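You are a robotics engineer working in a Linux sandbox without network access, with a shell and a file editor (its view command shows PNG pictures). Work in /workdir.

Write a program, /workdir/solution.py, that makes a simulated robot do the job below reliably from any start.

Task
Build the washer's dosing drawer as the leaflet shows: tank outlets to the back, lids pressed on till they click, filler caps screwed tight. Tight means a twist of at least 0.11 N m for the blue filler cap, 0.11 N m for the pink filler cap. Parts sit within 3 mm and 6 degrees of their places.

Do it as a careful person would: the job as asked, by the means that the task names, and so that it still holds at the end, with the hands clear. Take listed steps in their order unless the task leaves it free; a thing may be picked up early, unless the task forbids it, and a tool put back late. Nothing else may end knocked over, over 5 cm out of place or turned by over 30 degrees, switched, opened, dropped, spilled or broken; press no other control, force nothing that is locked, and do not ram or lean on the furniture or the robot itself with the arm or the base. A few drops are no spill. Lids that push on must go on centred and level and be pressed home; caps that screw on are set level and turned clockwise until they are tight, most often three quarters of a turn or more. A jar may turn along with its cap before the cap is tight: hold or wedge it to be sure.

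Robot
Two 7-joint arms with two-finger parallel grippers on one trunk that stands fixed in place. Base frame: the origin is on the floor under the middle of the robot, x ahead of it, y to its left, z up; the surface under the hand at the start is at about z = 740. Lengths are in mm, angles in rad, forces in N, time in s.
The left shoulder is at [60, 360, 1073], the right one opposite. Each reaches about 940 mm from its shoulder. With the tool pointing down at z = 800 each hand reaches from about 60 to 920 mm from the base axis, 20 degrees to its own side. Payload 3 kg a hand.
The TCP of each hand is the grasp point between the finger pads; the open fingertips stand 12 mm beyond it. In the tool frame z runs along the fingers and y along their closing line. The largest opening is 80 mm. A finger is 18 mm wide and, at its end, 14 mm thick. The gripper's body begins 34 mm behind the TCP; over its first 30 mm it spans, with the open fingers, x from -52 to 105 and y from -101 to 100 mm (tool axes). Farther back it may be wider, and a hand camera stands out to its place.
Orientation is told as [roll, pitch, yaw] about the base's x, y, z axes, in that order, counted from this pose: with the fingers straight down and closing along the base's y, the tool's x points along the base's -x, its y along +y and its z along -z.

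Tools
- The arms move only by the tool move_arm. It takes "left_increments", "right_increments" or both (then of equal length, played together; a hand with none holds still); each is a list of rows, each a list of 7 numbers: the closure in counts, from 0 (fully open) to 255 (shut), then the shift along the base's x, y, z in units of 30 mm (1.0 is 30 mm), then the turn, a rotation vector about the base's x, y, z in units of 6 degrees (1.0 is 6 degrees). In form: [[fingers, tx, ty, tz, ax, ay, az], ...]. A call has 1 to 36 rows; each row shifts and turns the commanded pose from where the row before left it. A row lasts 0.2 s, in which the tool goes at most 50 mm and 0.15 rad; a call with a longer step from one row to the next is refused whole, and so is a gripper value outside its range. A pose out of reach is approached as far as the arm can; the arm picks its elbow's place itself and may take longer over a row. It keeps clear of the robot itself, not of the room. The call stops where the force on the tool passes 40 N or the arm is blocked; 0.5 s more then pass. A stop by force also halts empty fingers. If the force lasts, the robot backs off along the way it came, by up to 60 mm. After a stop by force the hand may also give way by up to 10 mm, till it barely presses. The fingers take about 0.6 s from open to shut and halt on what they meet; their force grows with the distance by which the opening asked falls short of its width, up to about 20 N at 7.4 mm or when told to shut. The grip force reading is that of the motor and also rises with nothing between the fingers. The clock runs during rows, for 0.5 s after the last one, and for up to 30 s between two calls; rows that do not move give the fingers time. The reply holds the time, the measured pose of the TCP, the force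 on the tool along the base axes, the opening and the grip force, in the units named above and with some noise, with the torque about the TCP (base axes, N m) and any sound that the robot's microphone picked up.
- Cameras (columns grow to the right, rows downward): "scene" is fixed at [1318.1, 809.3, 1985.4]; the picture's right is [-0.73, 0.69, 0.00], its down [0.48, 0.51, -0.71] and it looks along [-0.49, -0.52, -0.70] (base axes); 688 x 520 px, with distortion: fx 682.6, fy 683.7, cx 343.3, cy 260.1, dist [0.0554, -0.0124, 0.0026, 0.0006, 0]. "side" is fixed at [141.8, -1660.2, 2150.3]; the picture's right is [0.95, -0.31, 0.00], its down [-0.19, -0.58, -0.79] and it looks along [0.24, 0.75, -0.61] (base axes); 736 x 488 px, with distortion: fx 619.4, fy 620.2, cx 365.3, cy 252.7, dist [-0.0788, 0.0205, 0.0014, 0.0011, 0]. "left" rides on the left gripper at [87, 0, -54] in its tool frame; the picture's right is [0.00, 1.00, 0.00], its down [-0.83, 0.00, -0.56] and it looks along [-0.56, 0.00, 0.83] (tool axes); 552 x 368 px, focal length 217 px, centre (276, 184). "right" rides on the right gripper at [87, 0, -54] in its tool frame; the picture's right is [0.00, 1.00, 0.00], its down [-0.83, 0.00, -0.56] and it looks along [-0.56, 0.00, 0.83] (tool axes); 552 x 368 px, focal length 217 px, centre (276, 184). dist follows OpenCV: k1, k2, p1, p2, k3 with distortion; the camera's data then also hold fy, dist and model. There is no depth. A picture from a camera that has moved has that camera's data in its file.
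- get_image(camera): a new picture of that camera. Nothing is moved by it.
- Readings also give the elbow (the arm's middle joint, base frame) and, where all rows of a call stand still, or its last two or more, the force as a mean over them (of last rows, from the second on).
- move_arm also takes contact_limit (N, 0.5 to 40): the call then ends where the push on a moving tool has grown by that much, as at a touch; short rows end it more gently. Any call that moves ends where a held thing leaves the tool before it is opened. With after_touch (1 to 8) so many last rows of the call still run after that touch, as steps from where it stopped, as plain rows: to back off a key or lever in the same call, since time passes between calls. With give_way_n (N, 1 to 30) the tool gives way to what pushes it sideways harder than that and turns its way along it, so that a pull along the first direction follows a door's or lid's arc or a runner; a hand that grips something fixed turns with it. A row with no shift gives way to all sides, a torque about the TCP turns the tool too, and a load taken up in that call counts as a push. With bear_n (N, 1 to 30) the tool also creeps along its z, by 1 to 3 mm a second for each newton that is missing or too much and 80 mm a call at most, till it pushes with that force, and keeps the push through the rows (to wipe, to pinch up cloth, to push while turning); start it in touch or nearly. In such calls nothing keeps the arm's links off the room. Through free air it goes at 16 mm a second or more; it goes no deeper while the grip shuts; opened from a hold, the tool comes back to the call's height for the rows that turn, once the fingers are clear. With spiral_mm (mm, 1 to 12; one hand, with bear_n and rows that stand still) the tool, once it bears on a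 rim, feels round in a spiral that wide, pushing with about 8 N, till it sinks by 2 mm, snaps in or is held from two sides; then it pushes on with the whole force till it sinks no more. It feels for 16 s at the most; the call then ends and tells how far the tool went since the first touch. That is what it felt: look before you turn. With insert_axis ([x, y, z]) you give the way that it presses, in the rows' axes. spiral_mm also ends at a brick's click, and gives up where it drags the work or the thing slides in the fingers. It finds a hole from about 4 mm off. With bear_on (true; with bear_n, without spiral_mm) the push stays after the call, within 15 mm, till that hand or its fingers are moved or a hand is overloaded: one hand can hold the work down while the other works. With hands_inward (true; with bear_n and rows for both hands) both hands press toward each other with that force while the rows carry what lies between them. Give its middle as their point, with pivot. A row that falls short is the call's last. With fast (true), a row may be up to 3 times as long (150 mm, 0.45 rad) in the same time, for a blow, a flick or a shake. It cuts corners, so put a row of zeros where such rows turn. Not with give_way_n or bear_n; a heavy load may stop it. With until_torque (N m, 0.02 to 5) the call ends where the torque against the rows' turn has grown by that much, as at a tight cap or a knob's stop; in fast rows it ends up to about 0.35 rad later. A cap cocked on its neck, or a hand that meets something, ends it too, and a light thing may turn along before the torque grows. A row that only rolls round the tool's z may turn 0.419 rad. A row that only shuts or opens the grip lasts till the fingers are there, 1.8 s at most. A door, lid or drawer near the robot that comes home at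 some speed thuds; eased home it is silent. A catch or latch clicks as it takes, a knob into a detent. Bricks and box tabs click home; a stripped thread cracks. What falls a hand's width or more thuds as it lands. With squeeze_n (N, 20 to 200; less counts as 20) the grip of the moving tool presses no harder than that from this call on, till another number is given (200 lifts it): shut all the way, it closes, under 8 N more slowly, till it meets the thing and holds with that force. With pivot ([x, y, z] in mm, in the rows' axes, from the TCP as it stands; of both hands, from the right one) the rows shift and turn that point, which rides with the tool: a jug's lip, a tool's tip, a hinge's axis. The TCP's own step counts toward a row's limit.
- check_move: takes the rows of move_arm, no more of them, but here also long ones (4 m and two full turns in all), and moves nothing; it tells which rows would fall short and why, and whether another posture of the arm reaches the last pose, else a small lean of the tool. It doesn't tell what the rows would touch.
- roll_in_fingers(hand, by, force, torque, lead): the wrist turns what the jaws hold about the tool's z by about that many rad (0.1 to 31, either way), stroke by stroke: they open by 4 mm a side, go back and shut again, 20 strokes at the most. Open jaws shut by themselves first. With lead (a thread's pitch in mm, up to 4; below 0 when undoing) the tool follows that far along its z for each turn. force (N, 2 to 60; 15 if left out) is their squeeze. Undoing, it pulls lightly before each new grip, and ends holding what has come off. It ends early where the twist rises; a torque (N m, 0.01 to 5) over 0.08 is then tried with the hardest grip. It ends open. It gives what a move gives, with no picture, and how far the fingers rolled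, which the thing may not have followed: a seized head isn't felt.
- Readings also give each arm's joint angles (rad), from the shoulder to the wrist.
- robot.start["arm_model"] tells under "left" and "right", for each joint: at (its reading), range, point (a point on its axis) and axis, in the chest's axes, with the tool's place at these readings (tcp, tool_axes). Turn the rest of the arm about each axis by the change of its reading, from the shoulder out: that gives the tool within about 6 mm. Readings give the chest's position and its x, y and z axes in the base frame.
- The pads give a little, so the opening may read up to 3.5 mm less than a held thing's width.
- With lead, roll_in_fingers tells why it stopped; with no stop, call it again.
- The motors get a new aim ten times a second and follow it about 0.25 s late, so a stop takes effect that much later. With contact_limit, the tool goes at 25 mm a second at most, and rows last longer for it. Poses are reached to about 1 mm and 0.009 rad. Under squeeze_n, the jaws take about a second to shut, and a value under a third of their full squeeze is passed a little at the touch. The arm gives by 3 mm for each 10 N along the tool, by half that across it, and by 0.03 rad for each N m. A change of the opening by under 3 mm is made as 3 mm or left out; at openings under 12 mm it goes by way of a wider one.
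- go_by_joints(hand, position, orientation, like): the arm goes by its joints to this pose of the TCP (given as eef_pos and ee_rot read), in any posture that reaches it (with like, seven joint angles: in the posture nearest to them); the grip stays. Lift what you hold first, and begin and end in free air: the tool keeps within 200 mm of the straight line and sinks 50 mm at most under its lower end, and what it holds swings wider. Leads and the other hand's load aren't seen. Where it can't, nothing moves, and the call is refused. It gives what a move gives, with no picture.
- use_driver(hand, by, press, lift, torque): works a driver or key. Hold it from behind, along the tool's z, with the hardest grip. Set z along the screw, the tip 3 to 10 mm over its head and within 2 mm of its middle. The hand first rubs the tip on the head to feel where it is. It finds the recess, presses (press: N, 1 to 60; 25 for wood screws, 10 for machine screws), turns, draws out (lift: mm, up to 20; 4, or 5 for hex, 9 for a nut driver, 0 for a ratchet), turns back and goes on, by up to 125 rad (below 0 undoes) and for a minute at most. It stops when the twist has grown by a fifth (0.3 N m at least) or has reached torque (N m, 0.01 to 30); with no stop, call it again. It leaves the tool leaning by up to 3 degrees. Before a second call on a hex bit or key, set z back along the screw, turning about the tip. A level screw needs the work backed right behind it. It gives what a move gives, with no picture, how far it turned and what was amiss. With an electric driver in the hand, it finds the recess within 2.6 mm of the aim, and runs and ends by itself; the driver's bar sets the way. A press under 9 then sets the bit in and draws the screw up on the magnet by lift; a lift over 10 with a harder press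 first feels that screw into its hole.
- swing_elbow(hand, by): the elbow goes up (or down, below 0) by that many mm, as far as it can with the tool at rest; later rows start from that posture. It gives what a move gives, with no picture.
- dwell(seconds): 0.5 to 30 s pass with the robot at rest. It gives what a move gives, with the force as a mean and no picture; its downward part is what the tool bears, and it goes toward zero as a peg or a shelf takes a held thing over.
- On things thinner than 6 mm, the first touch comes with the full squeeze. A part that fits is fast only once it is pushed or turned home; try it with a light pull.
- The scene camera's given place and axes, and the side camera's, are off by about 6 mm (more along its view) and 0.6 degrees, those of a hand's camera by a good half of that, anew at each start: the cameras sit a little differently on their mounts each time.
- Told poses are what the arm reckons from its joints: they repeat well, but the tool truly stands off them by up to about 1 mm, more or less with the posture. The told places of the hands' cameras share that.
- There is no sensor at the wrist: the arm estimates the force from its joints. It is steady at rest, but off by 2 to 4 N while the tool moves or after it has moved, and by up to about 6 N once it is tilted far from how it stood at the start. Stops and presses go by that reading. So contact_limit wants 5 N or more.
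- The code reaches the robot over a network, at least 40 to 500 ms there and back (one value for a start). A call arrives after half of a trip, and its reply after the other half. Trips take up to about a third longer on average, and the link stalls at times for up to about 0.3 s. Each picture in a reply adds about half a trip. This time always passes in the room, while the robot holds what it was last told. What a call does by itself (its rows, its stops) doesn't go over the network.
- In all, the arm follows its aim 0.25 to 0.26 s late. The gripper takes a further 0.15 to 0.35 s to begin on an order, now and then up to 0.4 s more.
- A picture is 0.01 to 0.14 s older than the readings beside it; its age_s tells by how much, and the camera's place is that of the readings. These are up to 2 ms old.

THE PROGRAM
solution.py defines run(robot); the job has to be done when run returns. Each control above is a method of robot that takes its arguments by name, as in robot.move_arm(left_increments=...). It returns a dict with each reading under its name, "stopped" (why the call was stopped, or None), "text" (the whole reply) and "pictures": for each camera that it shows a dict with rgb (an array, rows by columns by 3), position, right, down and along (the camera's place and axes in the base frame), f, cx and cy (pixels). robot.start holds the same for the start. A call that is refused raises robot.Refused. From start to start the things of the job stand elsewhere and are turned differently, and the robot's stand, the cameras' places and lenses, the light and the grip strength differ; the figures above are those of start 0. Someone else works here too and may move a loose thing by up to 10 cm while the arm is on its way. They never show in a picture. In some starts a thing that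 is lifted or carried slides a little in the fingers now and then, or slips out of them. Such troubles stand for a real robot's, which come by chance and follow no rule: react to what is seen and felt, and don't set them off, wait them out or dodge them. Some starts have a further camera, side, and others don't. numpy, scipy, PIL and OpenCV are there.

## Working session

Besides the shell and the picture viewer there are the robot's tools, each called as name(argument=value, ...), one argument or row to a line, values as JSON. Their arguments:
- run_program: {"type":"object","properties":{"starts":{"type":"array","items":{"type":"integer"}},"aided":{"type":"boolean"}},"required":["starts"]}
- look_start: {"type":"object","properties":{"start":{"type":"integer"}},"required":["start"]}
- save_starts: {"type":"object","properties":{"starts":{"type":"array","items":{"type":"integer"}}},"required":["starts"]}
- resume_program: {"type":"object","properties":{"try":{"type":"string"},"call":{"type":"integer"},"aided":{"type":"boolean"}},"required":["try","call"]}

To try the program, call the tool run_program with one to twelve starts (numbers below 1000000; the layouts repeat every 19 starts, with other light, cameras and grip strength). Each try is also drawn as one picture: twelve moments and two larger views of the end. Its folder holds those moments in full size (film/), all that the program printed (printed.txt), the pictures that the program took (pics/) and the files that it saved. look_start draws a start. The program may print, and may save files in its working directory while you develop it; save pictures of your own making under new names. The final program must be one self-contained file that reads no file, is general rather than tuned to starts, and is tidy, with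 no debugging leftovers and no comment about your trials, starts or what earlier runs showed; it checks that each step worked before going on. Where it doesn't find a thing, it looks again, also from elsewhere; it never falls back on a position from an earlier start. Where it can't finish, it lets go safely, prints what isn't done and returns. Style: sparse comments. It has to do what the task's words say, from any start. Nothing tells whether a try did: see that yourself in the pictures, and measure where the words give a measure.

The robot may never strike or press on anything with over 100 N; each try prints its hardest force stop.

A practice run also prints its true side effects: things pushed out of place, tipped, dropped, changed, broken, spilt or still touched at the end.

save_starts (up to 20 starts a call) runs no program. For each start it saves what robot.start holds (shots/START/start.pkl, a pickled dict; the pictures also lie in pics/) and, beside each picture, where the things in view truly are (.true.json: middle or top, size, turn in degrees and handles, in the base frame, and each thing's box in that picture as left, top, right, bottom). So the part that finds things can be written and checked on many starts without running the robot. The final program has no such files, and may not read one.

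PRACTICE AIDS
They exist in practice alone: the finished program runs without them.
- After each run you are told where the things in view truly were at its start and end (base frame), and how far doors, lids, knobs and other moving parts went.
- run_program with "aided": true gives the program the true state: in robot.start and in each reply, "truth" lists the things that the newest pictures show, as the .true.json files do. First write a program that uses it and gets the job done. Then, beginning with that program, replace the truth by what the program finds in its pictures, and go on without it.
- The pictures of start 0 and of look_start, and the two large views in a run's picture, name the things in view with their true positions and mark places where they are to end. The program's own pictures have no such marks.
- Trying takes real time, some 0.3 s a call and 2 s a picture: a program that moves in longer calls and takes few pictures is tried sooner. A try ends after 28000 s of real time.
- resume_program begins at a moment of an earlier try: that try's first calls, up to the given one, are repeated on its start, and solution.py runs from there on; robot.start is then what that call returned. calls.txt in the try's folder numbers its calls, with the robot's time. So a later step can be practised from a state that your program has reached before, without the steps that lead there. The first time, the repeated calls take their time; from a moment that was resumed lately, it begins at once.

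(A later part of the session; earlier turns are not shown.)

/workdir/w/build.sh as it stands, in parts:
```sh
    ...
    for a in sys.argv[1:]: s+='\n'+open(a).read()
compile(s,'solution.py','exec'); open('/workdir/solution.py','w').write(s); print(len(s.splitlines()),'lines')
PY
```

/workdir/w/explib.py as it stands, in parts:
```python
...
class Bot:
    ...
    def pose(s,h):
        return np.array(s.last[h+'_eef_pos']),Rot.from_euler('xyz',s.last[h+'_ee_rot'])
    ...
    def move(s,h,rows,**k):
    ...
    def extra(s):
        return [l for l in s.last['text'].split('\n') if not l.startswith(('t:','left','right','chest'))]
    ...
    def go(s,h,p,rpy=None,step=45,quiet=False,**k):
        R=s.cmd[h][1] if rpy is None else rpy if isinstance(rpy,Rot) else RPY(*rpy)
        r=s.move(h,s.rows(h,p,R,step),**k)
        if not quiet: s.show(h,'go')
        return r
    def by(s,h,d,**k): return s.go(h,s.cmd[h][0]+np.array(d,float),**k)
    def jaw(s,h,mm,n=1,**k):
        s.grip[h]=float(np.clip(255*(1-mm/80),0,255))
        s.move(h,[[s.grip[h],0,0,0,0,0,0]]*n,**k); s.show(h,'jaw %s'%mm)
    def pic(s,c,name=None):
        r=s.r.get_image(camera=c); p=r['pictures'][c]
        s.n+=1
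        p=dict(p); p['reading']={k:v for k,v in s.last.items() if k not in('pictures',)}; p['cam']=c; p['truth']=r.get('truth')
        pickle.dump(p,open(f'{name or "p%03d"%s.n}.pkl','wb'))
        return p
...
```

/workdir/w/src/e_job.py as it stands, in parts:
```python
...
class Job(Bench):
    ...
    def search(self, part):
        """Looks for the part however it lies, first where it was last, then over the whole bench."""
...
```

```bash
cd /workdir; cat $(ls -d runs/* | tail -1)/printed.txt | cut -c1-200 | head -12
```

```text
roll yaw -98.6 z 831.6 F [-1.1, 0.1, 1.0] T [0.27, -0.32, 0.09] g 0.1 cap -178.0 822.0 lid -89.0 812.0 ['fingers rolled: 7.4', 'strokes: 4']
shut yaw 13.3 z 832.2 F [2.0, 1.3, 0.8] T [0.0, -0.09, -0.04] g 17.5 cap -178.0 823.0 lid -89.0 812.0 
80 yaw -66.9 z 831.1 F [-1.5, -2.3, 2.4] T [0.11, -0.13, -0.08] g 17.5 cap 102.0 822.0 lid -89.0 812.0 
step yaw -72.5 z 831.1 F [1.1, -0.7, 1.4] T [0.3, -0.02, 0.02] g 17.5 cap 96.0 822.0 lid -89.0 812.0 
step yaw -78.7 z 831.2 F [-0.3, -2.2, -0.5] T [0.2, 0.04, 0.02] g 17.1 cap 90.0 822.0 lid -89.0 812.0 
step yaw -84.6 z 831.1 F [0.4, -1.9, -0.9] T [0.2, 0.1, 0.06] g 17.7 cap 84.0 822.0 lid -89.0 812.0 
step yaw -90.5 z 831.3 F [0.9, -2.2, -0.7] T [0.19, 0.05, 0.14] g 17.4 cap 79.0 822.0 lid -89.0 812.0 
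step yaw -96.3 z 831.2 F [1.3, -0.2, 1.6] T [0.05, 0.05, 0.18] g 17.5 cap 73.0 822.0 lid -89.0 812.0 
step yaw -102.3 z 831.3 F [0.2, -1.1, -0.7] T [0.21, -0.01, 0.06] g 17.3 cap 67.0 822.0 lid -89.0 812.0 
step yaw -108.0 z 831.1 F [1.4, -0.7, 0.8] T [0.32, -0.17, 0.35] g 18.5 cap 66.0 822.0 lid -89.0 812.0 
step yaw -114.5 z 831.3 F [2.3, 0.2, 0.1] T [0.17, -0.05, 0.19] g 19.0 cap 66.0 822.0 lid -89.0 812.0 
step yaw -120.5 z 831.4 F [2.2, 0.6, 0.0] T [0.23, -0.06, 0.24] g 18.4 cap 66.0 822.0 lid -89.0 812.0 
```

```bash
cd /workdir; cat > /tmp/cyc.py <<'EOF'
def tr(b):
    p=b.pic(S,'x'); T={t['name']:t for t in p['truth']}
    return T[C+' filler cap']['yaw']-T[C+' tank lid']['yaw'],T[C+' tank lid']['centre'][2]
def turn(b,deg,n=1,**k):
    return b.move(S,[[b.grip[S],0,0,-3*deg/360/30,0,0,-deg/6]]*n,**k)
def yaw(b): return b.pose(S)[1].as_euler('xyz',degrees=True)[2]
def wr(a): return (a+180)%360-180
def tz(b):
    v=[]
    for i in range(4): b.move(S,[[b.grip[S],0,0,0,0,0,0]]*3); v.append(b.last[S+'_wrist_torque'][2])
    return np.mean(v),np.std(v)
def run(robot):
    b=Bot(robot); b.grip['right']=b.grip['left']=255
    H=[]; mv=robot.move_arm
    class R:
        def __getattr__(s,n): return getattr(robot,n)
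        def move_arm(s,**k):
            r=mv(**k); H.extend(l for l in r['text'].splitlines() if l.startswith('heard')); return r
    b.r=R()
    p0,R0_=b.pose(S); rng=np.random.default_rng(1)
    b.last=robot.roll_in_fingers(hand=S,by=8.0,force=20,torque=0.2,lead=3); b.cmd[S]=b.pose(S); print(b.extra(),tr(b))
    for lim,step in PLAN:
        off=np.r_[rng.normal(0,.7,2),-3.8]
        b.grip[S]=255*(1-44/80); turn(b,0); b.go(S,p0+off,R0_,quiet=True)
        b.grip[S]=255; turn(b,0,7,squeeze_n=20); t0=tz(b)[0]; y0=yaw(b)
        r=turn(b,step,int(120/step),until_torque=lim); st=bool(r['stopped']); y1=yaw(b); t1,sd=tz(b); c1=tr(b)
        turn(b,3,5); t2=tz(b)[0]; c2=tr(b)
        print(lim,step,'stop',st,'turned %.0f'%wr(y0-y1),'T %.2f sd %.2f'%(t1-t0,sd),c1,'| +15: T %.2f'%(t2-t0),c2,'g',b.last[S+'_gripper_force'],H or ''); H.clear()
        turn(b,-8,9)
EOF
cat w/explib.py > solution.py; echo "S='left';C='blue';PLAN=[(.15,4),(.15,4),(.2,4),(.2,4),(.2,4),(.25,4),(.25,4),(.2,8),(.2,8),(.12,4),(.2,20),(3,20),(3,20)]" >> solution.py; cat /tmp/cyc.py >> solution.py
```

```text
(no output)
```

resume_program(
  try="038_start35",
  call=241,
  aided=true,
)

```text
start 35: the program ran to its end; ended at 821 s after 262 calls; force stops 0; side effects: dd cap0 is still touched; dd lid1 is still touched; picture: runs/043_start35/film.png
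truly, at the start (base frame, mm): drawer tub middle [736.0, -69.0, 758.0], turned 26.0 degrees; blue tank middle [610.0, 144.0, 774.0], turned -100.0 degrees; filter tube middle [580.0, 318.0, 768.0], turned -100.0 degrees; level float middle [635.0, 304.0, 752.0], turned -100.0 degrees; pink tank middle [640.0, -292.0, 774.0], turned -90.0 degrees; filter tube middle [580.0, -458.0, 768.0], turned -90.0 degrees; level float middle [637.0, -454.0, 752.0], turned -90.0 degrees; gel flap middle [759.0, -310.0, 768.0], turned -90.0 degrees; drawer front middle [747.0, 199.0, 779.0], turned -100.0 degrees; blue tank lid middle [618.0, 230.0, 755.0], turned -100.0 degrees; blue filler cap middle [697.0, 293.0, 751.0], turned -100.0 degrees; pink tank lid middle [633.0, -378.0, 755.0], turned -90.0 degrees; pink filler cap middle [700.0, -454.0, 751.0], turned -90.0 degrees; detergent parts tray middle [658.0, 215.0, 746.0], turned -100.0 degrees; softener parts tray middle [675.0, -370.0, 748.0], turned -90.0 degrees
truly, at the end (base frame, mm): drawer tub middle [612.0, -77.0, 758.0], turned -86.0 degrees; blue tank middle [620.0, -15.0, 774.0], turned -85.0 degrees; pink tank middle [629.0, -137.0, 774.0], turned -86.0 degrees; gel flap middle [598.0, -78.0, 768.0], turned -86.0 degrees; drawer front middle [747.0, 201.0, 779.0], turned -100.0 degrees; blue tank lid middle [613.0, -16.0, 812.0], turned -85.0 degrees; blue filler cap middle [613.0, -16.0, 822.0], turned 127.0 degrees; pink tank lid middle [622.0, -137.0, 811.0], turned -86.0 degrees; pink filler cap middle [700.0, -454.0, 751.0], turned -90.0 degrees; softener parts tray middle [675.0, -370.0, 748.0], turned -90.0 degrees; detergent parts tray middle [658.0, 217.0, 746.0], turned -100.0 degrees
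['fingers rolled: 7.994', 'strokes: 4'] (237.0, 812.0)
0.15 4 stop True turned 90 T 0.00 sd 0.00 (155.0, 812.0) | +15: T 0.19 (155.0, 813.0) g 21.0 
0.15 4 stop True turned 65 T -0.16 sd 0.00 (161.0, 812.0) | +15: T 0.08 (155.0, 812.0) g 21.3 
0.2 4 stop True turned 8 T 0.10 sd 0.01 (156.0, 812.0) | +15: T 0.05 (156.0, 812.0) g 17.3 
0.2 4 stop True turned 101 T -0.17 sd 0.00 (157.0, 812.0) | +15: T -0.12 (155.0, 812.0) g 21.4 
0.2 4 stop True turned 41 T -0.05 sd 0.00 (155.0, 812.0) | +15: T 0.09 (155.0, 812.0) g 18.2 
0.25 4 stop True turned 23 T 0.15 sd 0.00 (156.0, 812.0) | +15: T 0.19 (155.0, 812.0) g 17.0 
0.25 4 stop True turned 25 T 0.17 sd 0.00 (162.0, 812.0) | +15: T -0.02 (160.0, 812.0) g 17.0 
0.2 8 stop False turned 120 T -0.13 sd 0.01 (161.0, 812.0) | +15: T 0.14 (155.0, 812.0) g 17.1 
0.2 8 stop True turned 56 T 0.07 sd 0.00 (168.0, 812.0) | +15: T 0.10 (163.0, 812.0) g 16.9 
0.12 4 stop True turned 1 T -0.02 sd 0.00 (164.0, 812.0) | +15: T 0.14 (162.0, 812.0) g 17.4 
0.2 20 stop True turned 74 T 0.09 sd 0.00 (165.0, 812.0) | +15: T 0.08 (162.0, 812.0) g 16.9 
3 20 stop False turned 120 T 0.12 sd 0.01 (155.0, 812.0) | +15: T 0.30 (155.0, 812.0) g 21.1 
3 20 stop False turned 120 T -0.01 sd 0.01 (155.0, 812.0) | +15: T 0.11 (154.0, 812.0) g 17.8
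```

```bash
cd /workdir; cat > /tmp/cyc.py <<'EOF'
def tr(b):
    p=b.pic(S,'x'); T={t['name']:t for t in p['truth']}
    return int((T[C+' filler cap']['yaw']-T[C+' tank lid']['yaw']-STOP+180)%360-180)
def turn(b,deg,n=1,**k):
    return b.move(S,[[b.grip[S],0,0,-3*deg/360/30,0,0,-deg/6]]*n,**k)
def yaw(b): return b.pose(S)[1].as_euler('xyz',degrees=True)[2]
def wr(a): return (a+180)%360-180
def run(robot):
    b=Bot(robot); b.grip['right']=b.grip['left']=255
    H=[]
    def note(r): H.extend(l[7:] for l in r['text'].splitlines() if l.startswith('heard')); return r
    class R:
        def __getattr__(s,n): return getattr(robot,n)
        def move_arm(s,**k): return note(robot.move_arm(**k))
    b.r=R()
    p0,R0_=b.pose(S); rng=np.random.default_rng(SEED)
    b.last=robot.roll_in_fingers(hand=S,by=FIRST,force=20,torque=0.2,lead=3); b.cmd[S]=b.pose(S); print(b.extra(),tr(b))
    for mode,n in PLAN:
      out=[]
      for i in range(n):
        off=np.r_[rng.normal(0,.7,2),-3.8]
        b.grip[S]=255*(1-44/80); turn(b,0); b.go(S,p0+off,R0_,quiet=True); y0=yaw(b); c0=tr(b)
        if mode[0]=='roll':
            b.last=r=note(robot.roll_in_fingers(hand=S,by=mode[1],force=mode[2],torque=mode[3],lead=3)); b.cmd[S]=b.pose(S)
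            tag='%.0f/%.0f%s'%(np.degrees(r['fingers rolled']),wr(y0-yaw(b)),{'i':'OFF','t':'','N':'-'}[str(r['stopped'])[0]])
        else:
            b.grip[S]=255; turn(b,0,7,squeeze_n=mode[1]); r=turn(b,mode[2],int(120/mode[2]),until_torque=mode[3]); tag='%.0f%s g%.0f'%(wr(y0-yaw(b)),'' if r['stopped'] else '-',r[S+'_gripper_force'])
        out.append('%d>%d %s %s'%(c0,tr(b),tag,''.join(H)))
        b.grip[S]=255; turn(b,0,6,squeeze_n=200)
        if 'pop' in H: b.by(S,(0,0,-9),step=2,quiet=True,contact_limit=22); b.by(S,(0,0,6),quiet=True); out[-1]+='>'+H[-1]
        H.clear(); turn(b,-rng.uniform(6,10),8)
      print(mode,' | '.join(out))
EOF
cat w/explib.py > solution.py; echo "S='left';C='blue';STOP=155;SEED=1;FIRST=8.0;PLAN=[(('roll',2.05,20,.2),12),(('own',26,5,3),8),(('own',32,5,3),6),(('own',26,5,.35),8)]" >> solution.py; cat /tmp/cyc.py >> solution.py
```

```text
(no output)
```

resume_program(
  try="038_start35",
  call=241,
  aided=true,
)

```text
start 35: the program ran to its end; ended at 1098 s after 262 calls; force stops 0; side effects: none; picture: runs/044_start35/film.png
truly, at the start (base frame, mm): drawer tub middle [736.0, -69.0, 758.0], turned 26.0 degrees; blue tank middle [610.0, 144.0, 774.0], turned -100.0 degrees; filter tube middle [580.0, 318.0, 768.0], turned -100.0 degrees; level float middle [635.0, 304.0, 752.0], turned -100.0 degrees; pink tank middle [640.0, -292.0, 774.0], turned -90.0 degrees; filter tube middle [580.0, -458.0, 768.0], turned -90.0 degrees; level float middle [637.0, -454.0, 752.0], turned -90.0 degrees; gel flap middle [759.0, -310.0, 768.0], turned -90.0 degrees; drawer front middle [747.0, 199.0, 779.0], turned -100.0 degrees; blue tank lid middle [618.0, 230.0, 755.0], turned -100.0 degrees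; blue filler cap middle [697.0, 293.0, 751.0], turned -100.0 degrees; pink tank lid middle [633.0, -378.0, 755.0], turned -90.0 degrees; pink filler cap middle [700.0, -454.0, 751.0], turned -90.0 degrees; detergent parts tray middle [658.0, 215.0, 746.0], turned -100.0 degrees; softener parts tray middle [675.0, -370.0, 748.0], turned -90.0 degrees
truly, at the end (base frame, mm): drawer tub middle [579.0, -104.0, 758.0], turned -74.0 degrees; blue tank middle [574.0, -43.0, 774.0], turned -74.0 degrees; pink tank middle [609.0, -158.0, 774.0], turned -74.0 degrees; gel flap middle [566.0, -108.0, 768.0], turned -74.0 degrees; drawer front middle [747.0, 199.0, 779.0], turned -100.0 degrees; blue tank lid middle [567.0, -45.0, 812.0], turned -75.0 degrees; blue filler cap middle [567.0, -45.0, 821.0], turned 80.0 degrees; pink tank lid middle [602.0, -160.0, 811.0], turned -74.0 degrees; pink filler cap middle [700.0, -454.0, 751.0], turned -90.0 degrees; softener parts tray middle [675.0, -370.0, 748.0], turned -90.0 degrees; detergent parts tray middle [658.0, 215.0, 746.0], turned -100.0 degrees
['fingers rolled: 7.994', 'strokes: 4'] 82
('roll', 2.05, 20, 0.2) 82>2 82/98  | 55>0 48/23  | 62>8 69/79  | 73>0 82/97  | 65>5 81/93OFF  | 63>8 70/80  | 69>0 70/89  | 73>2 82/99  | 81>2 82/99  | 67>1 81/101  | 80>1 82/99  | 70>0 81/116 
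('own', 26, 5, 3) 77>0 120- g27  | 61>0 119- g22  | 73>0 120- g23  | 73>0 119- g26  | 70>0 119- g26  | 68>0 119- g26  | 72>0 119- g26  | 73>0 109 g0 
('own', 32, 5, 3) 0>0 113 g34  | 0>0 120- g21  | 0>0 120- g34  | 0>0 120- g28  | 0>0 120- g31  | 0>0 120- g23 
('own', 26, 5, 0.35) 0>0 120- g34  | 0>0 120- g34  | 0>0 27 g0  | 0>0 120- g34  | 0>0 120- g0  | 0>0 120- g34  | 0>0 120- g20  | 0>0 120- g34
```

```bash
cd /workdir; cat > /tmp/cyc.py <<'EOF'
def tr(b):
    p=b.pic(S,'x'); T={t['name']:t for t in p['truth']}; b.c=np.array(T[C+' filler cap']['centre'])
    return int((T[C+' filler cap']['yaw']-T[C+' tank lid']['yaw']-b.stop+180)%360-180)
def turn(b,deg,n=1,**k):
    return b.move(S,[[b.grip[S],0,0,-3*deg/360/30,0,0,-deg/6]]*n,**k)
def run(robot):
    b=Bot(robot); b.grip['right']=b.grip['left']=255; b.stop=0
    H=[]
    def note(r): H.extend(l[7:] for l in r['text'].splitlines() if l.startswith('heard')); return r
    class R:
        def __getattr__(s,n): return getattr(robot,n)
        def move_arm(s,**k): return note(robot.move_arm(**k))
    b.r=R()
    p0,R0_=b.pose(S); rng=np.random.default_rng(SEED); b.stop=tr(b)+180; d0=p0[:2]-b.c[:2]
    b.last=robot.roll_in_fingers(hand=S,by=FIRST,force=20,torque=0.2,lead=3); b.cmd[S]=b.pose(S); print(b.extra()[-2:],tr(b),d0)
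    for sq in PLAN:
        c0=tr(b); p=np.r_[b.c[:2]+d0+rng.normal(0,.5,2),p0[2]-3.8]
        b.grip[S]=255*(1-44/80); turn(b,0); b.go(S,p,R0_,quiet=True)
        base=[turn(b,2)[S+'_wrist_torque'][2] for i in range(4)]
        b.grip[S]=255; turn(b,0,6,squeeze_n=sq)
        turn(b,(c0-40)/5,5)
        T=[turn(b,3,2)[S+'_wrist_torque'][2] for i in range(11)]
        print(sq,'g%.0f'%b.last[S+'_gripper_force'],'%d>%d'%(c0,tr(b)),(100*np.array(base)).astype(int),(100*np.array(T)).astype(int),''.join(H))
        turn(b,0,4,squeeze_n=200)
        if 'pop' in H: b.by(S,(0,0,-9),step=2,quiet=True,contact_limit=22); b.by(S,(0,0,6),quiet=True); print('  ',H)
        H.clear(); turn(b,-9,8)
EOF
cat w/explib.py > solution.py; echo "S='left';C='blue';SEED=1;FIRST=8.0;PLAN=[25,25,25,25,22,22,30,30,35,35,200]" >> solution.py; cat /tmp/cyc.py >> solution.py
```

```text
(no output)
```

resume_program(
  try="038_start35",
  call=241,
  aided=true,
)

```text
start 35: the program ran to its end; ended at 742 s after 258 calls; force stops 0; side effects: dd cap0 is still touched; dd lid1 is still touched; picture: runs/045_start35/film.png
truly, at the start (base frame, mm): drawer tub middle [736.0, -69.0, 758.0], turned 26.0 degrees; blue tank middle [610.0, 144.0, 774.0], turned -100.0 degrees; filter tube middle [580.0, 318.0, 768.0], turned -100.0 degrees; level float middle [635.0, 304.0, 752.0], turned -100.0 degrees; pink tank middle [640.0, -292.0, 774.0], turned -90.0 degrees; filter tube middle [580.0, -458.0, 768.0], turned -90.0 degrees; level float middle [637.0, -454.0, 752.0], turned -90.0 degrees; gel flap middle [759.0, -310.0, 768.0], turned -90.0 degrees; drawer front middle [747.0, 199.0, 779.0], turned -100.0 degrees; blue tank lid middle [618.0, 230.0, 755.0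], turned -100.0 degrees; blue filler cap middle [697.0, 293.0, 751.0], turned -100.0 degrees; pink tank lid middle [633.0, -378.0, 755.0], turned -90.0 degrees; pink filler cap middle [700.0, -454.0, 751.0], turned -90.0 degrees; detergent parts tray middle [658.0, 215.0, 746.0], turned -100.0 degrees; softener parts tray middle [675.0, -370.0, 748.0], turned -90.0 degrees
truly, at the end (base frame, mm): drawer tub middle [612.0, -81.0, 758.0], turned -90.0 degrees; blue tank middle [625.0, -21.0, 774.0], turned -90.0 degrees; pink tank middle [625.0, -143.0, 774.0], turned -90.0 degrees; gel flap middle [598.0, -82.0, 768.0], turned -90.0 degrees; drawer front middle [747.0, 199.0, 779.0], turned -100.0 degrees; blue tank lid middle [618.0, -21.0, 812.0], turned -90.0 degrees; blue filler cap middle [618.0, -21.0, 822.0], turned 147.0 degrees; pink tank lid middle [618.0, -143.0, 810.0], turned -90.0 degrees; pink filler cap middle [700.0, -454.0, 751.0], turned -90.0 degrees; softener parts tray middle [675.0, -370.0, 748.0], turned -90.0 degrees; detergent parts tray middle [658.0, 215.0, 746.0], turned -100.0 degrees
['fingers rolled: 7.994', 'strokes: 4'] 81 [-0.6  0.2]
25 g22 81>0 [ 2 21  1 -4] [ 2  7  8  3 19 20 27 60 24 16 36] 
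25 g26 70>0 [-3  6 14 19] [ 1  0  1  4 19 22 45 33 42 30 28] 
25 g26 71>0 [-5 15  8 -7] [22 10 -2 18 22 -3 31 14 38 35 28] pop
   ['pop']
25 g26 69>0 [-4 -1 11  8] [21  7 14 11 20  2  2 17 14 61 52] 
22 g21 69>0 [ 6 -1 -2  4] [  1  20 -15  13  20  22  20   6  15  47  16] 
22 g21 70>0 [ 4 -6 -6 -2] [ 5 -2 -9 11 15 30 27 19 38 25 30] 
30 g28 71>0 [ 17   3 -20   1] [-6 11 18 11 31 39 23 21 35 36 46] 
30 g28 69>0 [  4  21   8 -11] [-5 -5  9  5 17  8 18 39 28 44 57] 
35 g33 69>0 [  8   7   2 -12] [25 25  5 10 24 28 30 34 16 40 46] 
35 g31 69>0 [10 15 11 -2] [-4 -3  4  5  1 22  3 49 22 68 50] 
200 g33 70>19 [ 16   4   7 -16] [ 15  23  -9   7  -1 -12   2   8   3  14  -3]
```

```bash
cd /workdir; cat > /tmp/cyc2.py <<'EOF'
def tr(b):
    p=b.pic(S,'x'); T={t['name']:t for t in p['truth']}; b.c=np.array(T[C+' filler cap']['centre'])
    return int((T[C+' filler cap']['yaw']-T[C+' tank lid']['yaw']-b.stop+180)%360-180)
def turn(b,deg,n=1,dz=None,**k):
    return b.move(S,[[b.grip[S],0,0,(-3*deg/360 if dz is None else dz)/30,0,0,-deg/6]]*n,**k)
def run(robot):
    b=Bot(robot); b.grip['right']=b.grip['left']=255; b.stop=0
    H=[]
    def note(r): H.extend(l[7:] for l in r['text'].splitlines() if l.startswith('heard')); return r
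    class R:
        def __getattr__(s,n): return getattr(robot,n)
        def move_arm(s,**k): return note(robot.move_arm(**k))
    b.r=R()
    p0,R0_=b.pose(S); b.stop=tr(b)+180; d0=p0[:2]-b.c[:2]
    b.last=robot.roll_in_fingers(hand=S,by=8.0,force=20,torque=0.2,lead=3); b.cmd[S]=b.pose(S)
    def regrip(sq=200):
        b.grip[S]=255*(1-44/80); turn(b,0,3); tr(b); p=np.r_[b.c[:2]+d0,p0[2]-3.8]; b.go(S,p,R0_,quiet=True)
        if 'pop' in H:
            b.go(S,p,(0,0,0),quiet=True); b.by(S,(0,0,-20),step=2,quiet=True,contact_limit=25); b.go(S,p,quiet=True); b.go(S,p,R0_,quiet=True); print('   relatch',H)
        H.clear(); b.grip[S]=255; turn(b,0,6,squeeze_n=sq)
    for d in ((1,0,0),(-1,0,0),(0,1,0),(0,-1,0)):
        regrip(); out=[]
        for i in range(5):
            r=b.by(S,d,quiet=True); out.append(int(np.dot(r[S+'_contact_force'],d)))
            if H: break
        print('side',d,out,H); b.by(S,-(i+1)*np.array(d),quiet=True)
    for dz in (0,-.15,.15,0,-.15,.15):
        regrip(); c0=tr(b); turn(b,(c0-6)/8,8); out=[]
        for i in range(12):
            r=turn(b,1.5,1,dz*(i<8)*2); out.append(int(100*r[S+'_wrist_torque'][2]))
            if H: break
        print('twist dz',dz,out,'F',r[S+'_contact_force'],tr(b),H); turn(b,-8,6)
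EOF
cat w/explib.py > solution.py; echo "S='left';C='blue'" >> solution.py; cat /tmp/cyc2.py >> solution.py
```

```text
(no output)
```

resume_program(
  try="038_start35",
  call=241,
  aided=true,
)

```text
start 35: the program ran to its end; ended at 617 s after 160 calls; force stops 0; side effects: dd cap0 is still touched; dd lid1 is still touched; picture: runs/046_start35/film.png
truly, at the start (base frame, mm): drawer tub middle [736.0, -69.0, 758.0], turned 26.0 degrees; blue tank middle [610.0, 144.0, 774.0], turned -100.0 degrees; filter tube middle [580.0, 318.0, 768.0], turned -100.0 degrees; level float middle [635.0, 304.0, 752.0], turned -100.0 degrees; pink tank middle [640.0, -292.0, 774.0], turned -90.0 degrees; filter tube middle [580.0, -458.0, 768.0], turned -90.0 degrees; level float middle [637.0, -454.0, 752.0], turned -90.0 degrees; gel flap middle [759.0, -310.0, 768.0], turned -90.0 degrees; drawer front middle [747.0, 199.0, 779.0], turned -100.0 degrees; blue tank lid middle [618.0, 230.0, 755.0], turned -100.0 degrees; blue filler cap middle [697.0, 293.0, 751.0], turned -100.0 degrees; pink tank lid middle [633.0, -378.0, 755.0], turned -90.0 degrees; pink filler cap middle [700.0, -454.0, 751.0], turned -90.0 degrees; detergent parts tray middle [658.0, 215.0, 746.0], turned -100.0 degrees; softener parts tray middle [675.0, -370.0, 748.0], turned -90.0 degrees
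truly, at the end (base frame, mm): drawer tub middle [602.0, -80.0, 758.0], turned -97.0 degrees; blue tank middle [623.0, -21.0, 777.0], turned -97.0 degrees; pink tank middle [608.0, -142.0, 774.0], turned -97.0 degrees; drawer front middle [747.0, 199.0, 779.0], turned -100.0 degrees; blue tank lid middle [616.0, -21.0, 814.0], turned -97.0 degrees; blue filler cap middle [616.0, -21.0, 824.0], turned 102.0 degrees; pink tank lid middle [601.0, -141.0, 811.0], turned -97.0 degrees; pink filler cap middle [700.0, -454.0, 751.0], turned -90.0 degrees; softener parts tray middle [675.0, -370.0, 748.0], turned -90.0 degrees; detergent parts tray middle [658.0, 215.0, 746.0], turned -100.0 degrees
side (1, 0, 0) [-1, -1, -3, -5, -5] []
side (-1, 0, 0) [0, -2, -3, -3, -4] []
side (0, 1, 0) [0, 0, -2, -4, -4] []
side (0, -1, 0) [-1, -3, -5, -5, -7] []
twist dz 0 [19, 27, 30, 10, 28, 24] F [1.2, -2.2, 1.8] 0 ['pop']
   relatch ['pop', 'snap']
twist dz -0.15 [20, 10, 8, 11, 17, 24, 33, 32, 32, 32, 36, 46] F [0.8, -1.7, 4.0] 0 []
twist dz 0.15 [11, 22, 22, 28, 28, 53, 42, 27, 15, 34, 51, 61] F [3.4, 2.5, -2.3] 0 []
twist dz 0 [-3, 7, 9, 8, 17, 38, 19, 27, 61, 57, 56, 53] F [4.0, 1.6, 1.6] 0 []
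twist dz -0.15 [34, 32, 26, 31, 16, 40, 43, 40, 56, 53, 41, 45] F [1.3, 1.1, 4.6] 0 []
twist dz 0.15 [14, 0, 12, 18, 28, 38, 47, 42, 47, 44, 46, 44] F [3.7, 0.3, 0.0] 0 []
```

```bash
cd /workdir; for s in 35 36 31 29 33; do echo "== $s"; awk '/pick ok \[.(blue|pink) lid/{f=1} f&&/play|heard|sits/{print} /mount ok/{f=0}' runs/038_start$s/log.txt | cut -c1-120 | sed 's/  */ /g'; done
```

```text
== 35
 187 play l 5 [8] (615.4 -17.1 817.0 y1.2 t-0.2,0.2) STOP
 192 heard: snap
 192 play l 15 [22] (613.1 -16.9 826.8 y1.0) STOP
 195 sits blue lid True [-0.5 0. 0.6 -0.2 -0.1 0.1] 0.76
 209 play r 5 [8] (618.1 -140.7 818.4 y1.1 t0.3,-0.2) STOP
 214 heard: snap
 214 play r 15 [22] (617.4 -140.3 825.2 y1.1) STOP
 217 sits pink lid True [ 1.1 0.3 0. -0.6 0.1 -0.1] 0.70
== 36
 200 play l 5 [8] (660.8 143.2 817.3 y-0.7 t-0.1,0.2) STOP
 205 heard: snap
 205 play l 14 [22] (661.3 144.1 826.4 y-1.0 t0.1,-0.3) STOP
 208 sits blue lid True [ 0. -0.2 1.1 0. -0.1 0.7] 0.78
 222 play r 5 [8] (656.2 22.0 817.2 y-1.6 t-0.3,0.0) STOP
 227 heard: snap
 227 play r 15 [22] (655.9 22.0 825.7 y-1.0) STOP
 230 sits pink lid True [ 0.2 0.3 -0.6 -0.3 0.1 -0.7] 0.76
== 31
 186 play l 5 [8] (583.0 49.7 817.8 y-0.1) STOP
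 187 heard: snap
 191 play l 15 [22] (583.4 49.0 826.5 y-0.6) STOP F [-0.9 3.4 3.3]
 194 sits blue lid True [ 0.6 0.1 0.5 -0.4 -0. 0.4] 0.74
 210 play r 5 [8] (581.9 -70.4 817.4 y0.1 t0.0,-0.3) STOP
 215 heard: snap
 215 play r 14 [22] (583.4 -70.6 825.3 y0.1) STOP F [1. 2.4 4.7]
 218 sits pink lid True [-0.7 0.1 -0.6 0. -0.1 0.2] 0.68
== 29
 188 play l 5 [8] (678.3 88.3 817.4 y-0.3) STOP
 193 heard: snap
 193 play l 15 [22] (677.4 87.1 825.3 y-0.3 t0.1,-0.2) STOP
 196 sits blue lid True [ 0.6 -0.4 -0.9 -0. 0.2 -0. ] 0.79
 210 play r 5 [8] (677.7 -33.7 817.2 y-0.3) STOP
 215 heard: snap
 215 play r 14 [22] (678.4 -33.3 825.1 y0.2) STOP
 218 sits pink lid True [-0.6 0.3 -1. 0. -0.1 -0.5] 0.69
== 33
 183 play l 5 [8] (634.1 -57.7 817.9 y0.2 t0.1,0.2) STOP
 188 heard: snap
 188 play l 15 [22] (635.7 -59.1 824.8 y0.1) STOP
 191 sits blue lid True [ 0.1 -0.2 -0.5 -0.1 0.1 -0.2] 0.77
 205 play r 5 [8] (635.6 -178.9 817.3 y-0.5 t-0.3,0.4) STOP
 210 heard: snap
 210 play r 15 [22] (634.9 -179.0 825.2 y0.0) STOP
 213 sits pink lid True [ 0.1 -0.1 -0.3 0.2 -0.1 -0.4] 0.72
```

```bash
cd /workdir; python3 - <<'EOF'
import glob,re
for side in 'lr':
    out=[]
    for f in sorted(glob.glob('runs/0[23]*/log.txt')):
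        L=open(f).read().splitlines()
        for i,l in enumerate(L):
            m=re.search(r'play %s \d+ \[22\] \((\S+) (\S+) (\S+)'%side,l)
            if m:
                early='snap' not in L[i-1] and 'snap' not in l
                out.append((float(m[3]),f[5:-8].replace('_start','/')+('e' if early else '')))
    out.sort(); print(side,len(out),' '.join('%.1f%s'%(z,'e' if n.endswith('e') else '') for z,n in out[:-9]),out[-9:])
EOF
sed -n 185,194p runs/038_start35/calls.txt; grep -A12 "pick ok \['blue lid" runs/038_start35/log.txt | cut -c1-120
```

```text
l 41 824.8 824.9 825.0 825.0 825.1 825.2e 825.2 825.2 825.3 825.3 825.3 825.3 825.3 825.3 825.4 825.4 825.4 825.4 825.4 825.4 825.4 825.5 825.5 825.5 825.6 825.6 825.6 825.6 825.6 825.7 825.7 825.8 [(825.9, '028/21'), (826.2, '025/1'), (826.4, '038/36'), (826.5, '035/26'), (826.5, '038/31'), (826.6, '035/23'), (826.7, '020/1'), (826.8, '021/7'), (826.8, '038/35')]
r 42 824.5 824.9 825.0 825.1 825.1 825.1 825.1 825.1 825.2 825.2 825.3 825.3 825.3 825.3 825.3 825.3 825.3 825.3 825.3 825.3 825.3 825.4 825.4 825.4 825.4 825.4 825.4 825.4 825.5 825.5 825.6 825.6 825.6 [(825.7, '025/2'), (825.7, '028/19'), (825.7, '038/36'), (826.0, '022/11'), (826.0, '035/26'), (826.2, '028/18'), (826.4, '035/23'), (826.4, '035/24'), (827.8, '037/25')]
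185 332.5 s move_arm
186 333.3 s move_arm
187 335.1 s move_arm
188 336.3 s move_arm
189 337.1 s move_arm
190 338.5 s move_arm
191 339.5 s move_arm
192 342.8 s move_arm
193 344.4 s move_arm
194 345.8 s move_arm
 182   pick ok ['blue lid'] t=325
 184    pic 49 l (614.7 -19.2 830.7 y0.7 t-0.1,-0.3)
 184   find tub True (614.3 -77.5 740.0 y-89.0) 0.39/0.17 [49]
 184   sight blue lid seat (614.3 -16.5 800.4 y-88.7)
 187    play l 5 [8] (615.4 -17.1 817.0 y1.2 t-0.2,0.2) STOP
 187   place ok ['blue lid'] t=335
 192     heard: snap
 192    play l 15 [22] (613.1 -16.9 826.8 y1.0) STOP
 195    pic 50 l (639.5 -15.0 942.5 y0.9 t0.2,0.2)
 195   find tub True (615.6 -78.3 740.0 y-88.8) 0.48/0.22 [50]
 195   sits blue lid True [-0.5  0.   0.6 -0.2 -0.1  0.1] 0.76
 195  mount ok ['blue lid'] t=345
 195   grip pink lid r (633.0 -379.0 761.5 y0.0) hold (0.0 0.0 17.5 y90.0) 68
```

```bash
cd /workdir; cat w/explib.py > solution.py; cat >> solution.py <<'EOF'
def run(robot):
    b=Bot(robot); S='left'; b.grip[S]=255*(1-30/80)
    p,R=b.pose(S); b.go(S,(p[0],p[1],829.5),quiet=True); out=[]
    for i in range(22):
        r=b.by(S,(0,0,-.6),quiet=True); out.append('%.1f:%.1f/%.0f%s'%(b.cmd[S][0][2],r['left_eef_pos'][2],r['left_contact_force'][2],''.join(b.extra())))
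    print(' '.join(out))
    print([(t['centre'],t['tilt'],t['foot_top_z']) for t in b.pic(S,'x')['truth'] if 'blue tank' in t['name']])
    b.by(S,(0,0,20),quiet=True)
    print([(t['centre'],t['tilt'],t['foot_top_z']) for t in b.pic(S,'x')['truth'] if 'blue tank' in t['name']])
EOF
```

```text
(no output)
```

resume_program(
  try="038_start35",
  call=191,
  aided=true,
)

```text
start 35: the program ran to its end; ended at 359 s after 26 calls; force stops 0; side effects: none; picture: runs/047_start35/film.png
truly, at the start (base frame, mm): drawer tub middle [736.0, -69.0, 758.0], turned 26.0 degrees; blue tank middle [610.0, 144.0, 774.0], turned -100.0 degrees; filter tube middle [580.0, 318.0, 768.0], turned -100.0 degrees; level float middle [635.0, 304.0, 752.0], turned -100.0 degrees; pink tank middle [640.0, -292.0, 774.0], turned -90.0 degrees; filter tube middle [580.0, -458.0, 768.0], turned -90.0 degrees; level float middle [637.0, -454.0, 752.0], turned -90.0 degrees; gel flap middle [759.0, -310.0, 768.0], turned -90.0 degrees; drawer front middle [747.0, 199.0, 779.0], turned -100.0 degrees; blue tank lid middle [618.0, 230.0, 755.0], turned -100.0 degrees; blue filler cap middle [697.0, 293.0, 751.0], turned -100.0 degrees; pink tank lid middle [633.0, -378.0, 755.0], turned -90.0 degrees; pink filler cap middle [700.0, -454.0, 751.0], turned -90.0 degrees; detergent parts tray middle [658.0, 215.0, 746.0], turned -100.0 degrees; softener parts tray middle [675.0, -370.0, 748.0], turned -90.0 degrees
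truly, at the end (base frame, mm): drawer tub middle [610.0, -78.0, 758.0], turned -89.0 degrees; blue tank middle [622.0, -17.0, 774.0], turned -89.0 degrees; filter tube middle [652.0, -16.0, 772.0], turned -144.0 degrees; pink tank middle [625.0, -140.0, 774.0], turned -89.0 degrees; filter tube middle [654.0, -140.0, 772.0], turned -44.0 degrees; level float middle [586.0, -140.0, 756.0], turned -75.0 degrees; gel flap middle [596.0, -79.0, 768.0], turned -89.0 degrees; drawer front middle [747.0, 199.0, 779.0], turned -100.0 degrees; blue tank lid middle [615.0, -17.0, 812.0], turned -89.0 degrees; blue filler cap middle [697.0, 293.0, 751.0], turned -100.0 degrees; pink tank lid middle [633.0, -378.0, 755.0], turned -90.0 degrees; pink filler cap middle [700.0, -454.0, 751.0], turned -90.0 degrees; detergent parts tray middle [658.0, 215.0, 746.0], turned -100.0 degrees; softener parts tray middle [675.0, -370.0, 748.0], turned -90.0 degrees
truly, parts that move: green mailer left front ear turns from 90 (shut) to 0 (open) degrees: -0 at the start, -0 to -0 on the way, -0 at the end; green mailer front wall turns from 90 (shut) to 0 (open) degrees: 0 at the start, 0 to 0 on the way, 0 at the end; green mailer right front ear turns from 90 (shut) to 0 (open) degrees: -0 at the start, -0 to -0 on the way, -0 at the end
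828.9:829.2/1 828.3:828.0/1 827.7:827.0/1 827.1:827.2/1 826.5:826.7/3heard: snap 825.9:826.7/4 825.3:826.7/6 824.7:826.7/6 824.1:826.6/7 823.5:826.6/8 822.9:826.6/10 822.3:826.6/10 821.7:826.6/11 821.1:826.6/12 820.5:826.6/13 819.9:826.6/14 819.3:826.6/15 818.7:826.5/16 818.1:826.5/18 817.5:826.5/18 816.9:826.5/20 816.3:826.5/20
[([623.0, -17.0, 774.0], 0, [744.0, 804.0]), ([615.0, -17.0, 812.0], 0, [800.0, 823.0])]
[([622.0, -17.0, 774.0], 0, [744.0, 804.0]), ([615.0, -17.0, 812.0], 0, [800.0, 823.0])]
```

```bash
cd /workdir; cat w/explib.py > solution.py; cat >> solution.py <<'EOF'
def run(robot):
    b=Bot(robot); S='right'; b.grip[S]=255*(1-30/80)
    print([(t['centre'],t['tilt'],t['foot_top_z']) for t in b.pic(S,'x')['truth'] if 'pink tank' in t['name']])
    p,R=b.pose(S); b.go(S,(p[0],p[1],829.5),quiet=True); out=[]
    for i in range(22):
        r=b.by(S,(0,0,-.6),quiet=True); out.append('%.1f:%.1f/%.0f%s'%(b.cmd[S][0][2],r[S+'_eef_pos'][2],r[S+'_contact_force'][2],''.join(b.extra())))
    print(' '.join(out))
    b.by(S,(0,0,20),quiet=True)
    print([(t['centre'],t['tilt'],t['foot_top_z']) for t in b.pic(S,'x')['truth'] if 'pink tank' in t['name']])
EOF
```

```text
(no output)
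```

resume_program(
  try="038_start35",
  call=213,
  aided=true,
)

```text
start 35: the program ran to its end; ended at 396 s after 26 calls; force stops 0; side effects: none; picture: runs/048_start35/film.png
truly, at the start (base frame, mm): drawer tub middle [736.0, -69.0, 758.0], turned 26.0 degrees; blue tank middle [610.0, 144.0, 774.0], turned -100.0 degrees; filter tube middle [580.0, 318.0, 768.0], turned -100.0 degrees; level float middle [635.0, 304.0, 752.0], turned -100.0 degrees; pink tank middle [640.0, -292.0, 774.0], turned -90.0 degrees; filter tube middle [580.0, -458.0, 768.0], turned -90.0 degrees; level float middle [637.0, -454.0, 752.0], turned -90.0 degrees; gel flap middle [759.0, -310.0, 768.0], turned -90.0 degrees; drawer front middle [747.0, 199.0, 779.0], turned -100.0 degrees; blue tank lid middle [618.0, 230.0, 755.0], turned -100.0 degrees; blue filler cap middle [697.0, 293.0, 751.0], turned -100.0 degrees; pink tank lid middle [633.0, -378.0, 755.0], turned -90.0 degrees; pink filler cap middle [700.0, -454.0, 751.0], turned -90.0 degrees; detergent parts tray middle [658.0, 215.0, 746.0], turned -100.0 degrees; softener parts tray middle [675.0, -370.0, 748.0], turned -90.0 degrees
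truly, at the end (base frame, mm): drawer tub middle [611.0, -78.0, 758.0], turned -89.0 degrees; blue tank middle [623.0, -17.0, 774.0], turned -89.0 degrees; pink tank middle [625.0, -140.0, 774.0], turned -89.0 degrees; filter tube middle [654.0, -139.0, 772.0], turned -44.0 degrees; gel flap middle [597.0, -79.0, 768.0], turned -89.0 degrees; drawer front middle [747.0, 199.0, 779.0], turned -100.0 degrees; blue tank lid middle [615.0, -17.0, 812.0], turned -89.0 degrees; blue filler cap middle [697.0, 293.0, 751.0], turned -100.0 degrees; pink tank lid middle [618.0, -140.0, 811.0], turned -89.0 degrees; pink filler cap middle [700.0, -454.0, 751.0], turned -90.0 degrees; softener parts tray middle [675.0, -370.0, 748.0], turned -90.0 degrees; detergent parts tray middle [658.0, 215.0, 746.0], turned -100.0 degrees
truly, parts that move: green mailer right front ear turns from 90 (shut) to 0 (open) degrees: -0 at the start, -0 to -0 on the way, -0 at the end; green mailer front wall turns from 90 (shut) to 0 (open) degrees: 0 at the start, 0 to 0 on the way, 0 at the end; green mailer right outer wall turns from 90 (shut) to 0 (open) degrees: -0 at the start, -0 to -0 on the way, -0 at the end; green mailer right inner wall turns from 90 (shut) to 0 (open) degrees: 0 at the start, 0 to 0 on the way, 0 at the end
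[([625.0, -140.0, 774.0], 0, [744.0, 804.0]), ([618.0, -140.0, 812.0], 0, [800.0, 823.0])]
828.9:828.4/1 828.3:828.4/0 827.7:827.4/0 827.1:827.4/0 826.5:826.4/0 825.9:826.2/2 825.3:826.1/3 824.7:826.0/5 824.1:826.0/5 823.5:826.0/7 822.9:826.0/7 822.3:825.9/9 821.7:825.9/10 821.1:825.8/11 820.5:825.1/11heard: snap 819.9:825.1/12 819.3:825.1/14 818.7:825.1/14 818.1:825.1/16 817.5:825.1/16 816.9:825.0/17 816.3:825.0/20
[([625.0, -140.0, 774.0], 0, [744.0, 804.0]), ([618.0, -140.0, 811.0], 0, [799.0, 822.0])]
```

```bash
cd /workdir; cat w/explib.py > solution.py; cat >> solution.py <<'EOF'
def run(robot):
    b=Bot(robot); S='left'; b.grip[S]=255
    def T(): print([(t['centre'],t['tilt'],t['foot_top_z']) for t in b.pic(S,'x')['truth'] if 'blue tank' in t['name']])
    p,R=b.pose(S); print(p); T()
    b.go(S,(p[0],p[1],819.6),step=2,contact_limit=5); T()
    b.jaw(S,63); T(); b.by(S,(0,0,25),quiet=True); b.jaw(S,30); b.go(S,(p[0],p[1],829),quiet=True); out=[]
    for i in range(18):
        r=b.by(S,(0,0,-.7),quiet=True); out.append('%.1f/%.0f%s'%(r[S+'_eef_pos'][2],r[S+'_contact_force'][2],''.join(b.extra())))
    print(' '.join(out))
    b.by(S,(0,0,20),quiet=True); T()
EOF
```

```text
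(no output)
```

resume_program(
  try="038_start35",
  call=186,
  aided=true,
)

```text
start 35: the program ran to its end; ended at 356 s after 28 calls; force stops 0; side effects: none; picture: runs/049_start35/film.png
truly, at the start (base frame, mm): drawer tub middle [736.0, -69.0, 758.0], turned 26.0 degrees; blue tank middle [610.0, 144.0, 774.0], turned -100.0 degrees; filter tube middle [580.0, 318.0, 768.0], turned -100.0 degrees; level float middle [635.0, 304.0, 752.0], turned -100.0 degrees; pink tank middle [640.0, -292.0, 774.0], turned -90.0 degrees; filter tube middle [580.0, -458.0, 768.0], turned -90.0 degrees; level float middle [637.0, -454.0, 752.0], turned -90.0 degrees; gel flap middle [759.0, -310.0, 768.0], turned -90.0 degrees; drawer front middle [747.0, 199.0, 779.0], turned -100.0 degrees; blue tank lid middle [618.0, 230.0, 755.0], turned -100.0 degrees; blue filler cap middle [697.0, 293.0, 751.0], turned -100.0 degrees; pink tank lid middle [633.0, -378.0, 755.0], turned -90.0 degrees; pink filler cap middle [700.0, -454.0, 751.0], turned -90.0 degrees; detergent parts tray middle [658.0, 215.0, 746.0], turned -100.0 degrees; softener parts tray middle [675.0, -370.0, 748.0], turned -90.0 degrees
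truly, at the end (base frame, mm): drawer tub middle [610.0, -78.0, 758.0], turned -89.0 degrees; blue tank middle [623.0, -17.0, 774.0], turned -89.0 degrees; filter tube middle [652.0, -16.0, 772.0], turned -144.0 degrees; pink tank middle [625.0, -140.0, 774.0], turned -89.0 degrees; filter tube middle [654.0, -140.0, 772.0], turned -44.0 degrees; level float middle [586.0, -140.0, 756.0], turned -75.0 degrees; gel flap middle [597.0, -79.0, 768.0], turned -89.0 degrees; drawer front middle [747.0, 199.0, 779.0], turned -100.0 degrees; blue tank lid middle [615.0, -17.0, 811.0], turned -89.0 degrees; blue filler cap middle [697.0, 293.0, 751.0], turned -100.0 degrees; pink tank lid middle [633.0, -378.0, 755.0], turned -90.0 degrees; pink filler cap middle [700.0, -454.0, 751.0], turned -90.0 degrees; detergent parts tray middle [658.0, 215.0, 746.0], turned -100.0 degrees; softener parts tray middle [675.0, -370.0, 748.0], turned -90.0 degrees
truly, parts that move: green mailer left front ear turns from 90 (shut) to 0 (open) degrees: -0 at the start, -0 to -0 on the way, -0 at the end; green mailer front wall turns from 90 (shut) to 0 (open) degrees: 0 at the start, 0 to 0 on the way, 0 at the end; green mailer right front ear turns from 90 (shut) to 0 (open) degrees: -0 at the start, -0 to -0 on the way, -0 at the end
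[614.6 -16.8 823.9]
[([622.0, -16.0, 774.0], 0, [744.0, 804.0]), ([615.0, -17.0, 819.0], 0, [807.0, 831.0])]
go l [614.9 -16.6 820.4] err [0.3 0.2 0.8] [-0.   -0.    0.11] F [1.1, 0.9, -0.4] T [0.12, -0.02, 0.11] o 52.9 43.5 t 334.7 
[([622.0, -16.0, 774.0], 0, [744.0, 804.0]), ([615.0, -17.0, 815.0], 0, [803.0, 827.0])]
jaw 63 l [614.8 -16.6 820.4] err [0.2 0.2 0.8] [-0.  0.  0.] F [0.8, 1.0, -0.2] T [0.12, -0.05, 0.12] o 63.0 0.1 t 335.9 
[([622.0, -16.0, 774.0], 0, [744.0, 804.0]), ([615.0, -17.0, 812.0], 0, [800.0, 823.0])]
jaw 30 l [614.4 -16.2 845.3] err [-0.2  0.6  0.7] [-0.  0.  0.] F [0.4, 0.3, -0.5] T [0.17, 0.04, 0.08] o 30.0 0.0 t 338.0 
828.5/1 827.7/1 827.9/1 826.8/2 826.6/4 826.6/5 826.5/6 826.5/7 826.5/8 826.4/10 826.4/10 826.4/12 826.3/14 826.3/14 825.4/14heard: snap 825.3/16 825.3/16 825.3/18
[([623.0, -17.0, 774.0], 0, [744.0, 804.0]), ([615.0, -17.0, 811.0], 0, [799.0, 822.0])]
```

```bash
cd /workdir; python3 - <<'EOF'
s=open('/tmp/cyc2.py').read()
s=s[:s.index("    for d in ((1,0,0)")]+'''
    D=[]; B=[]
    for cyc in range(12):
        regrip(); c0=tr(b); turn(b,(c0-34)/6,6); c1=tr(b); y1=b.pose(S)[1].as_euler('xyz',degrees=True)[2]
        for i in range(int(c1/2)):
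            r=turn(b,2,1,0); D.append((c1-(y1-b.pose(S)[1].as_euler('xyz',degrees=True)[2]),r[S+'_wrist_torque'][2]))
        B.append((round(D[-1][0]),tr(b))); turn(b,-8,6)
    D=np.array(D); print(B)
    for a in range(32,-1,-4):
        m=(D[:,0]<=a+2)&(D[:,0]>a-2); print(a,m.sum(),'%.3f +- %.3f'%(D[m,1].mean(),D[m,1].std()/m.sum()**.5))
'''
open('/workdir/solution.py','w').write(open('/workdir/w/explib.py').read()+"S='left';C='blue'\n"+s)
EOF
```

```text
(no output)
```

resume_program(
  try="038_start35",
  call=241,
  aided=true,
)

```text
start 35: the program ran to its end; ended at 731 s after 313 calls; force stops 0; side effects: dd cap0 is still touched; dd lid1 is still touched; picture: runs/050_start35/film.png
truly, at the start (base frame, mm): drawer tub middle [736.0, -69.0, 758.0], turned 26.0 degrees; blue tank middle [610.0, 144.0, 774.0], turned -100.0 degrees; filter tube middle [580.0, 318.0, 768.0], turned -100.0 degrees; level float middle [635.0, 304.0, 752.0], turned -100.0 degrees; pink tank middle [640.0, -292.0, 774.0], turned -90.0 degrees; filter tube middle [580.0, -458.0, 768.0], turned -90.0 degrees; level float middle [637.0, -454.0, 752.0], turned -90.0 degrees; gel flap middle [759.0, -310.0, 768.0], turned -90.0 degrees; drawer front middle [747.0, 199.0, 779.0], turned -100.0 degrees; blue tank lid middle [618.0, 230.0, 755.0], turned -100.0 degrees; blue filler cap middle [697.0, 293.0, 751.0], turned -100.0 degrees; pink tank lid middle [633.0, -378.0, 755.0], turned -90.0 degrees; pink filler cap middle [700.0, -454.0, 751.0], turned -90.0 degrees; detergent parts tray middle [658.0, 215.0, 746.0], turned -100.0 degrees; softener parts tray middle [675.0, -370.0, 748.0], turned -90.0 degrees
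truly, at the end (base frame, mm): drawer tub middle [608.0, -78.0, 758.0], turned -87.0 degrees; blue tank middle [617.0, -17.0, 774.0], turned -87.0 degrees; pink tank middle [624.0, -139.0, 774.0], turned -87.0 degrees; gel flap middle [594.0, -79.0, 768.0], turned -87.0 degrees; drawer front middle [747.0, 199.0, 779.0], turned -100.0 degrees; blue tank lid middle [609.0, -18.0, 812.0], turned -87.0 degrees; blue filler cap middle [609.0, -18.0, 822.0], turned 116.0 degrees; pink tank lid middle [617.0, -139.0, 810.0], turned -87.0 degrees; pink filler cap middle [700.0, -454.0, 751.0], turned -90.0 degrees; softener parts tray middle [675.0, -370.0, 748.0], turned -90.0 degrees; detergent parts tray middle [658.0, 215.0, 746.0], turned -100.0 degrees
[(1, 2), (0, 0), (0, 0), (0, 1), (0, 1), (0, 0), (0, 1), (0, 2), (0, 1), (1, 1), (0, 1), (0, 1)]
32 17 0.014 +- 0.023
28 24 0.022 +- 0.018
24 26 0.043 +- 0.017
20 23 0.069 +- 0.016
16 28 0.096 +- 0.016
12 22 0.157 +- 0.020
8 26 0.171 +- 0.017
4 24 0.235 +- 0.020
0 13 0.226 +- 0.016
```

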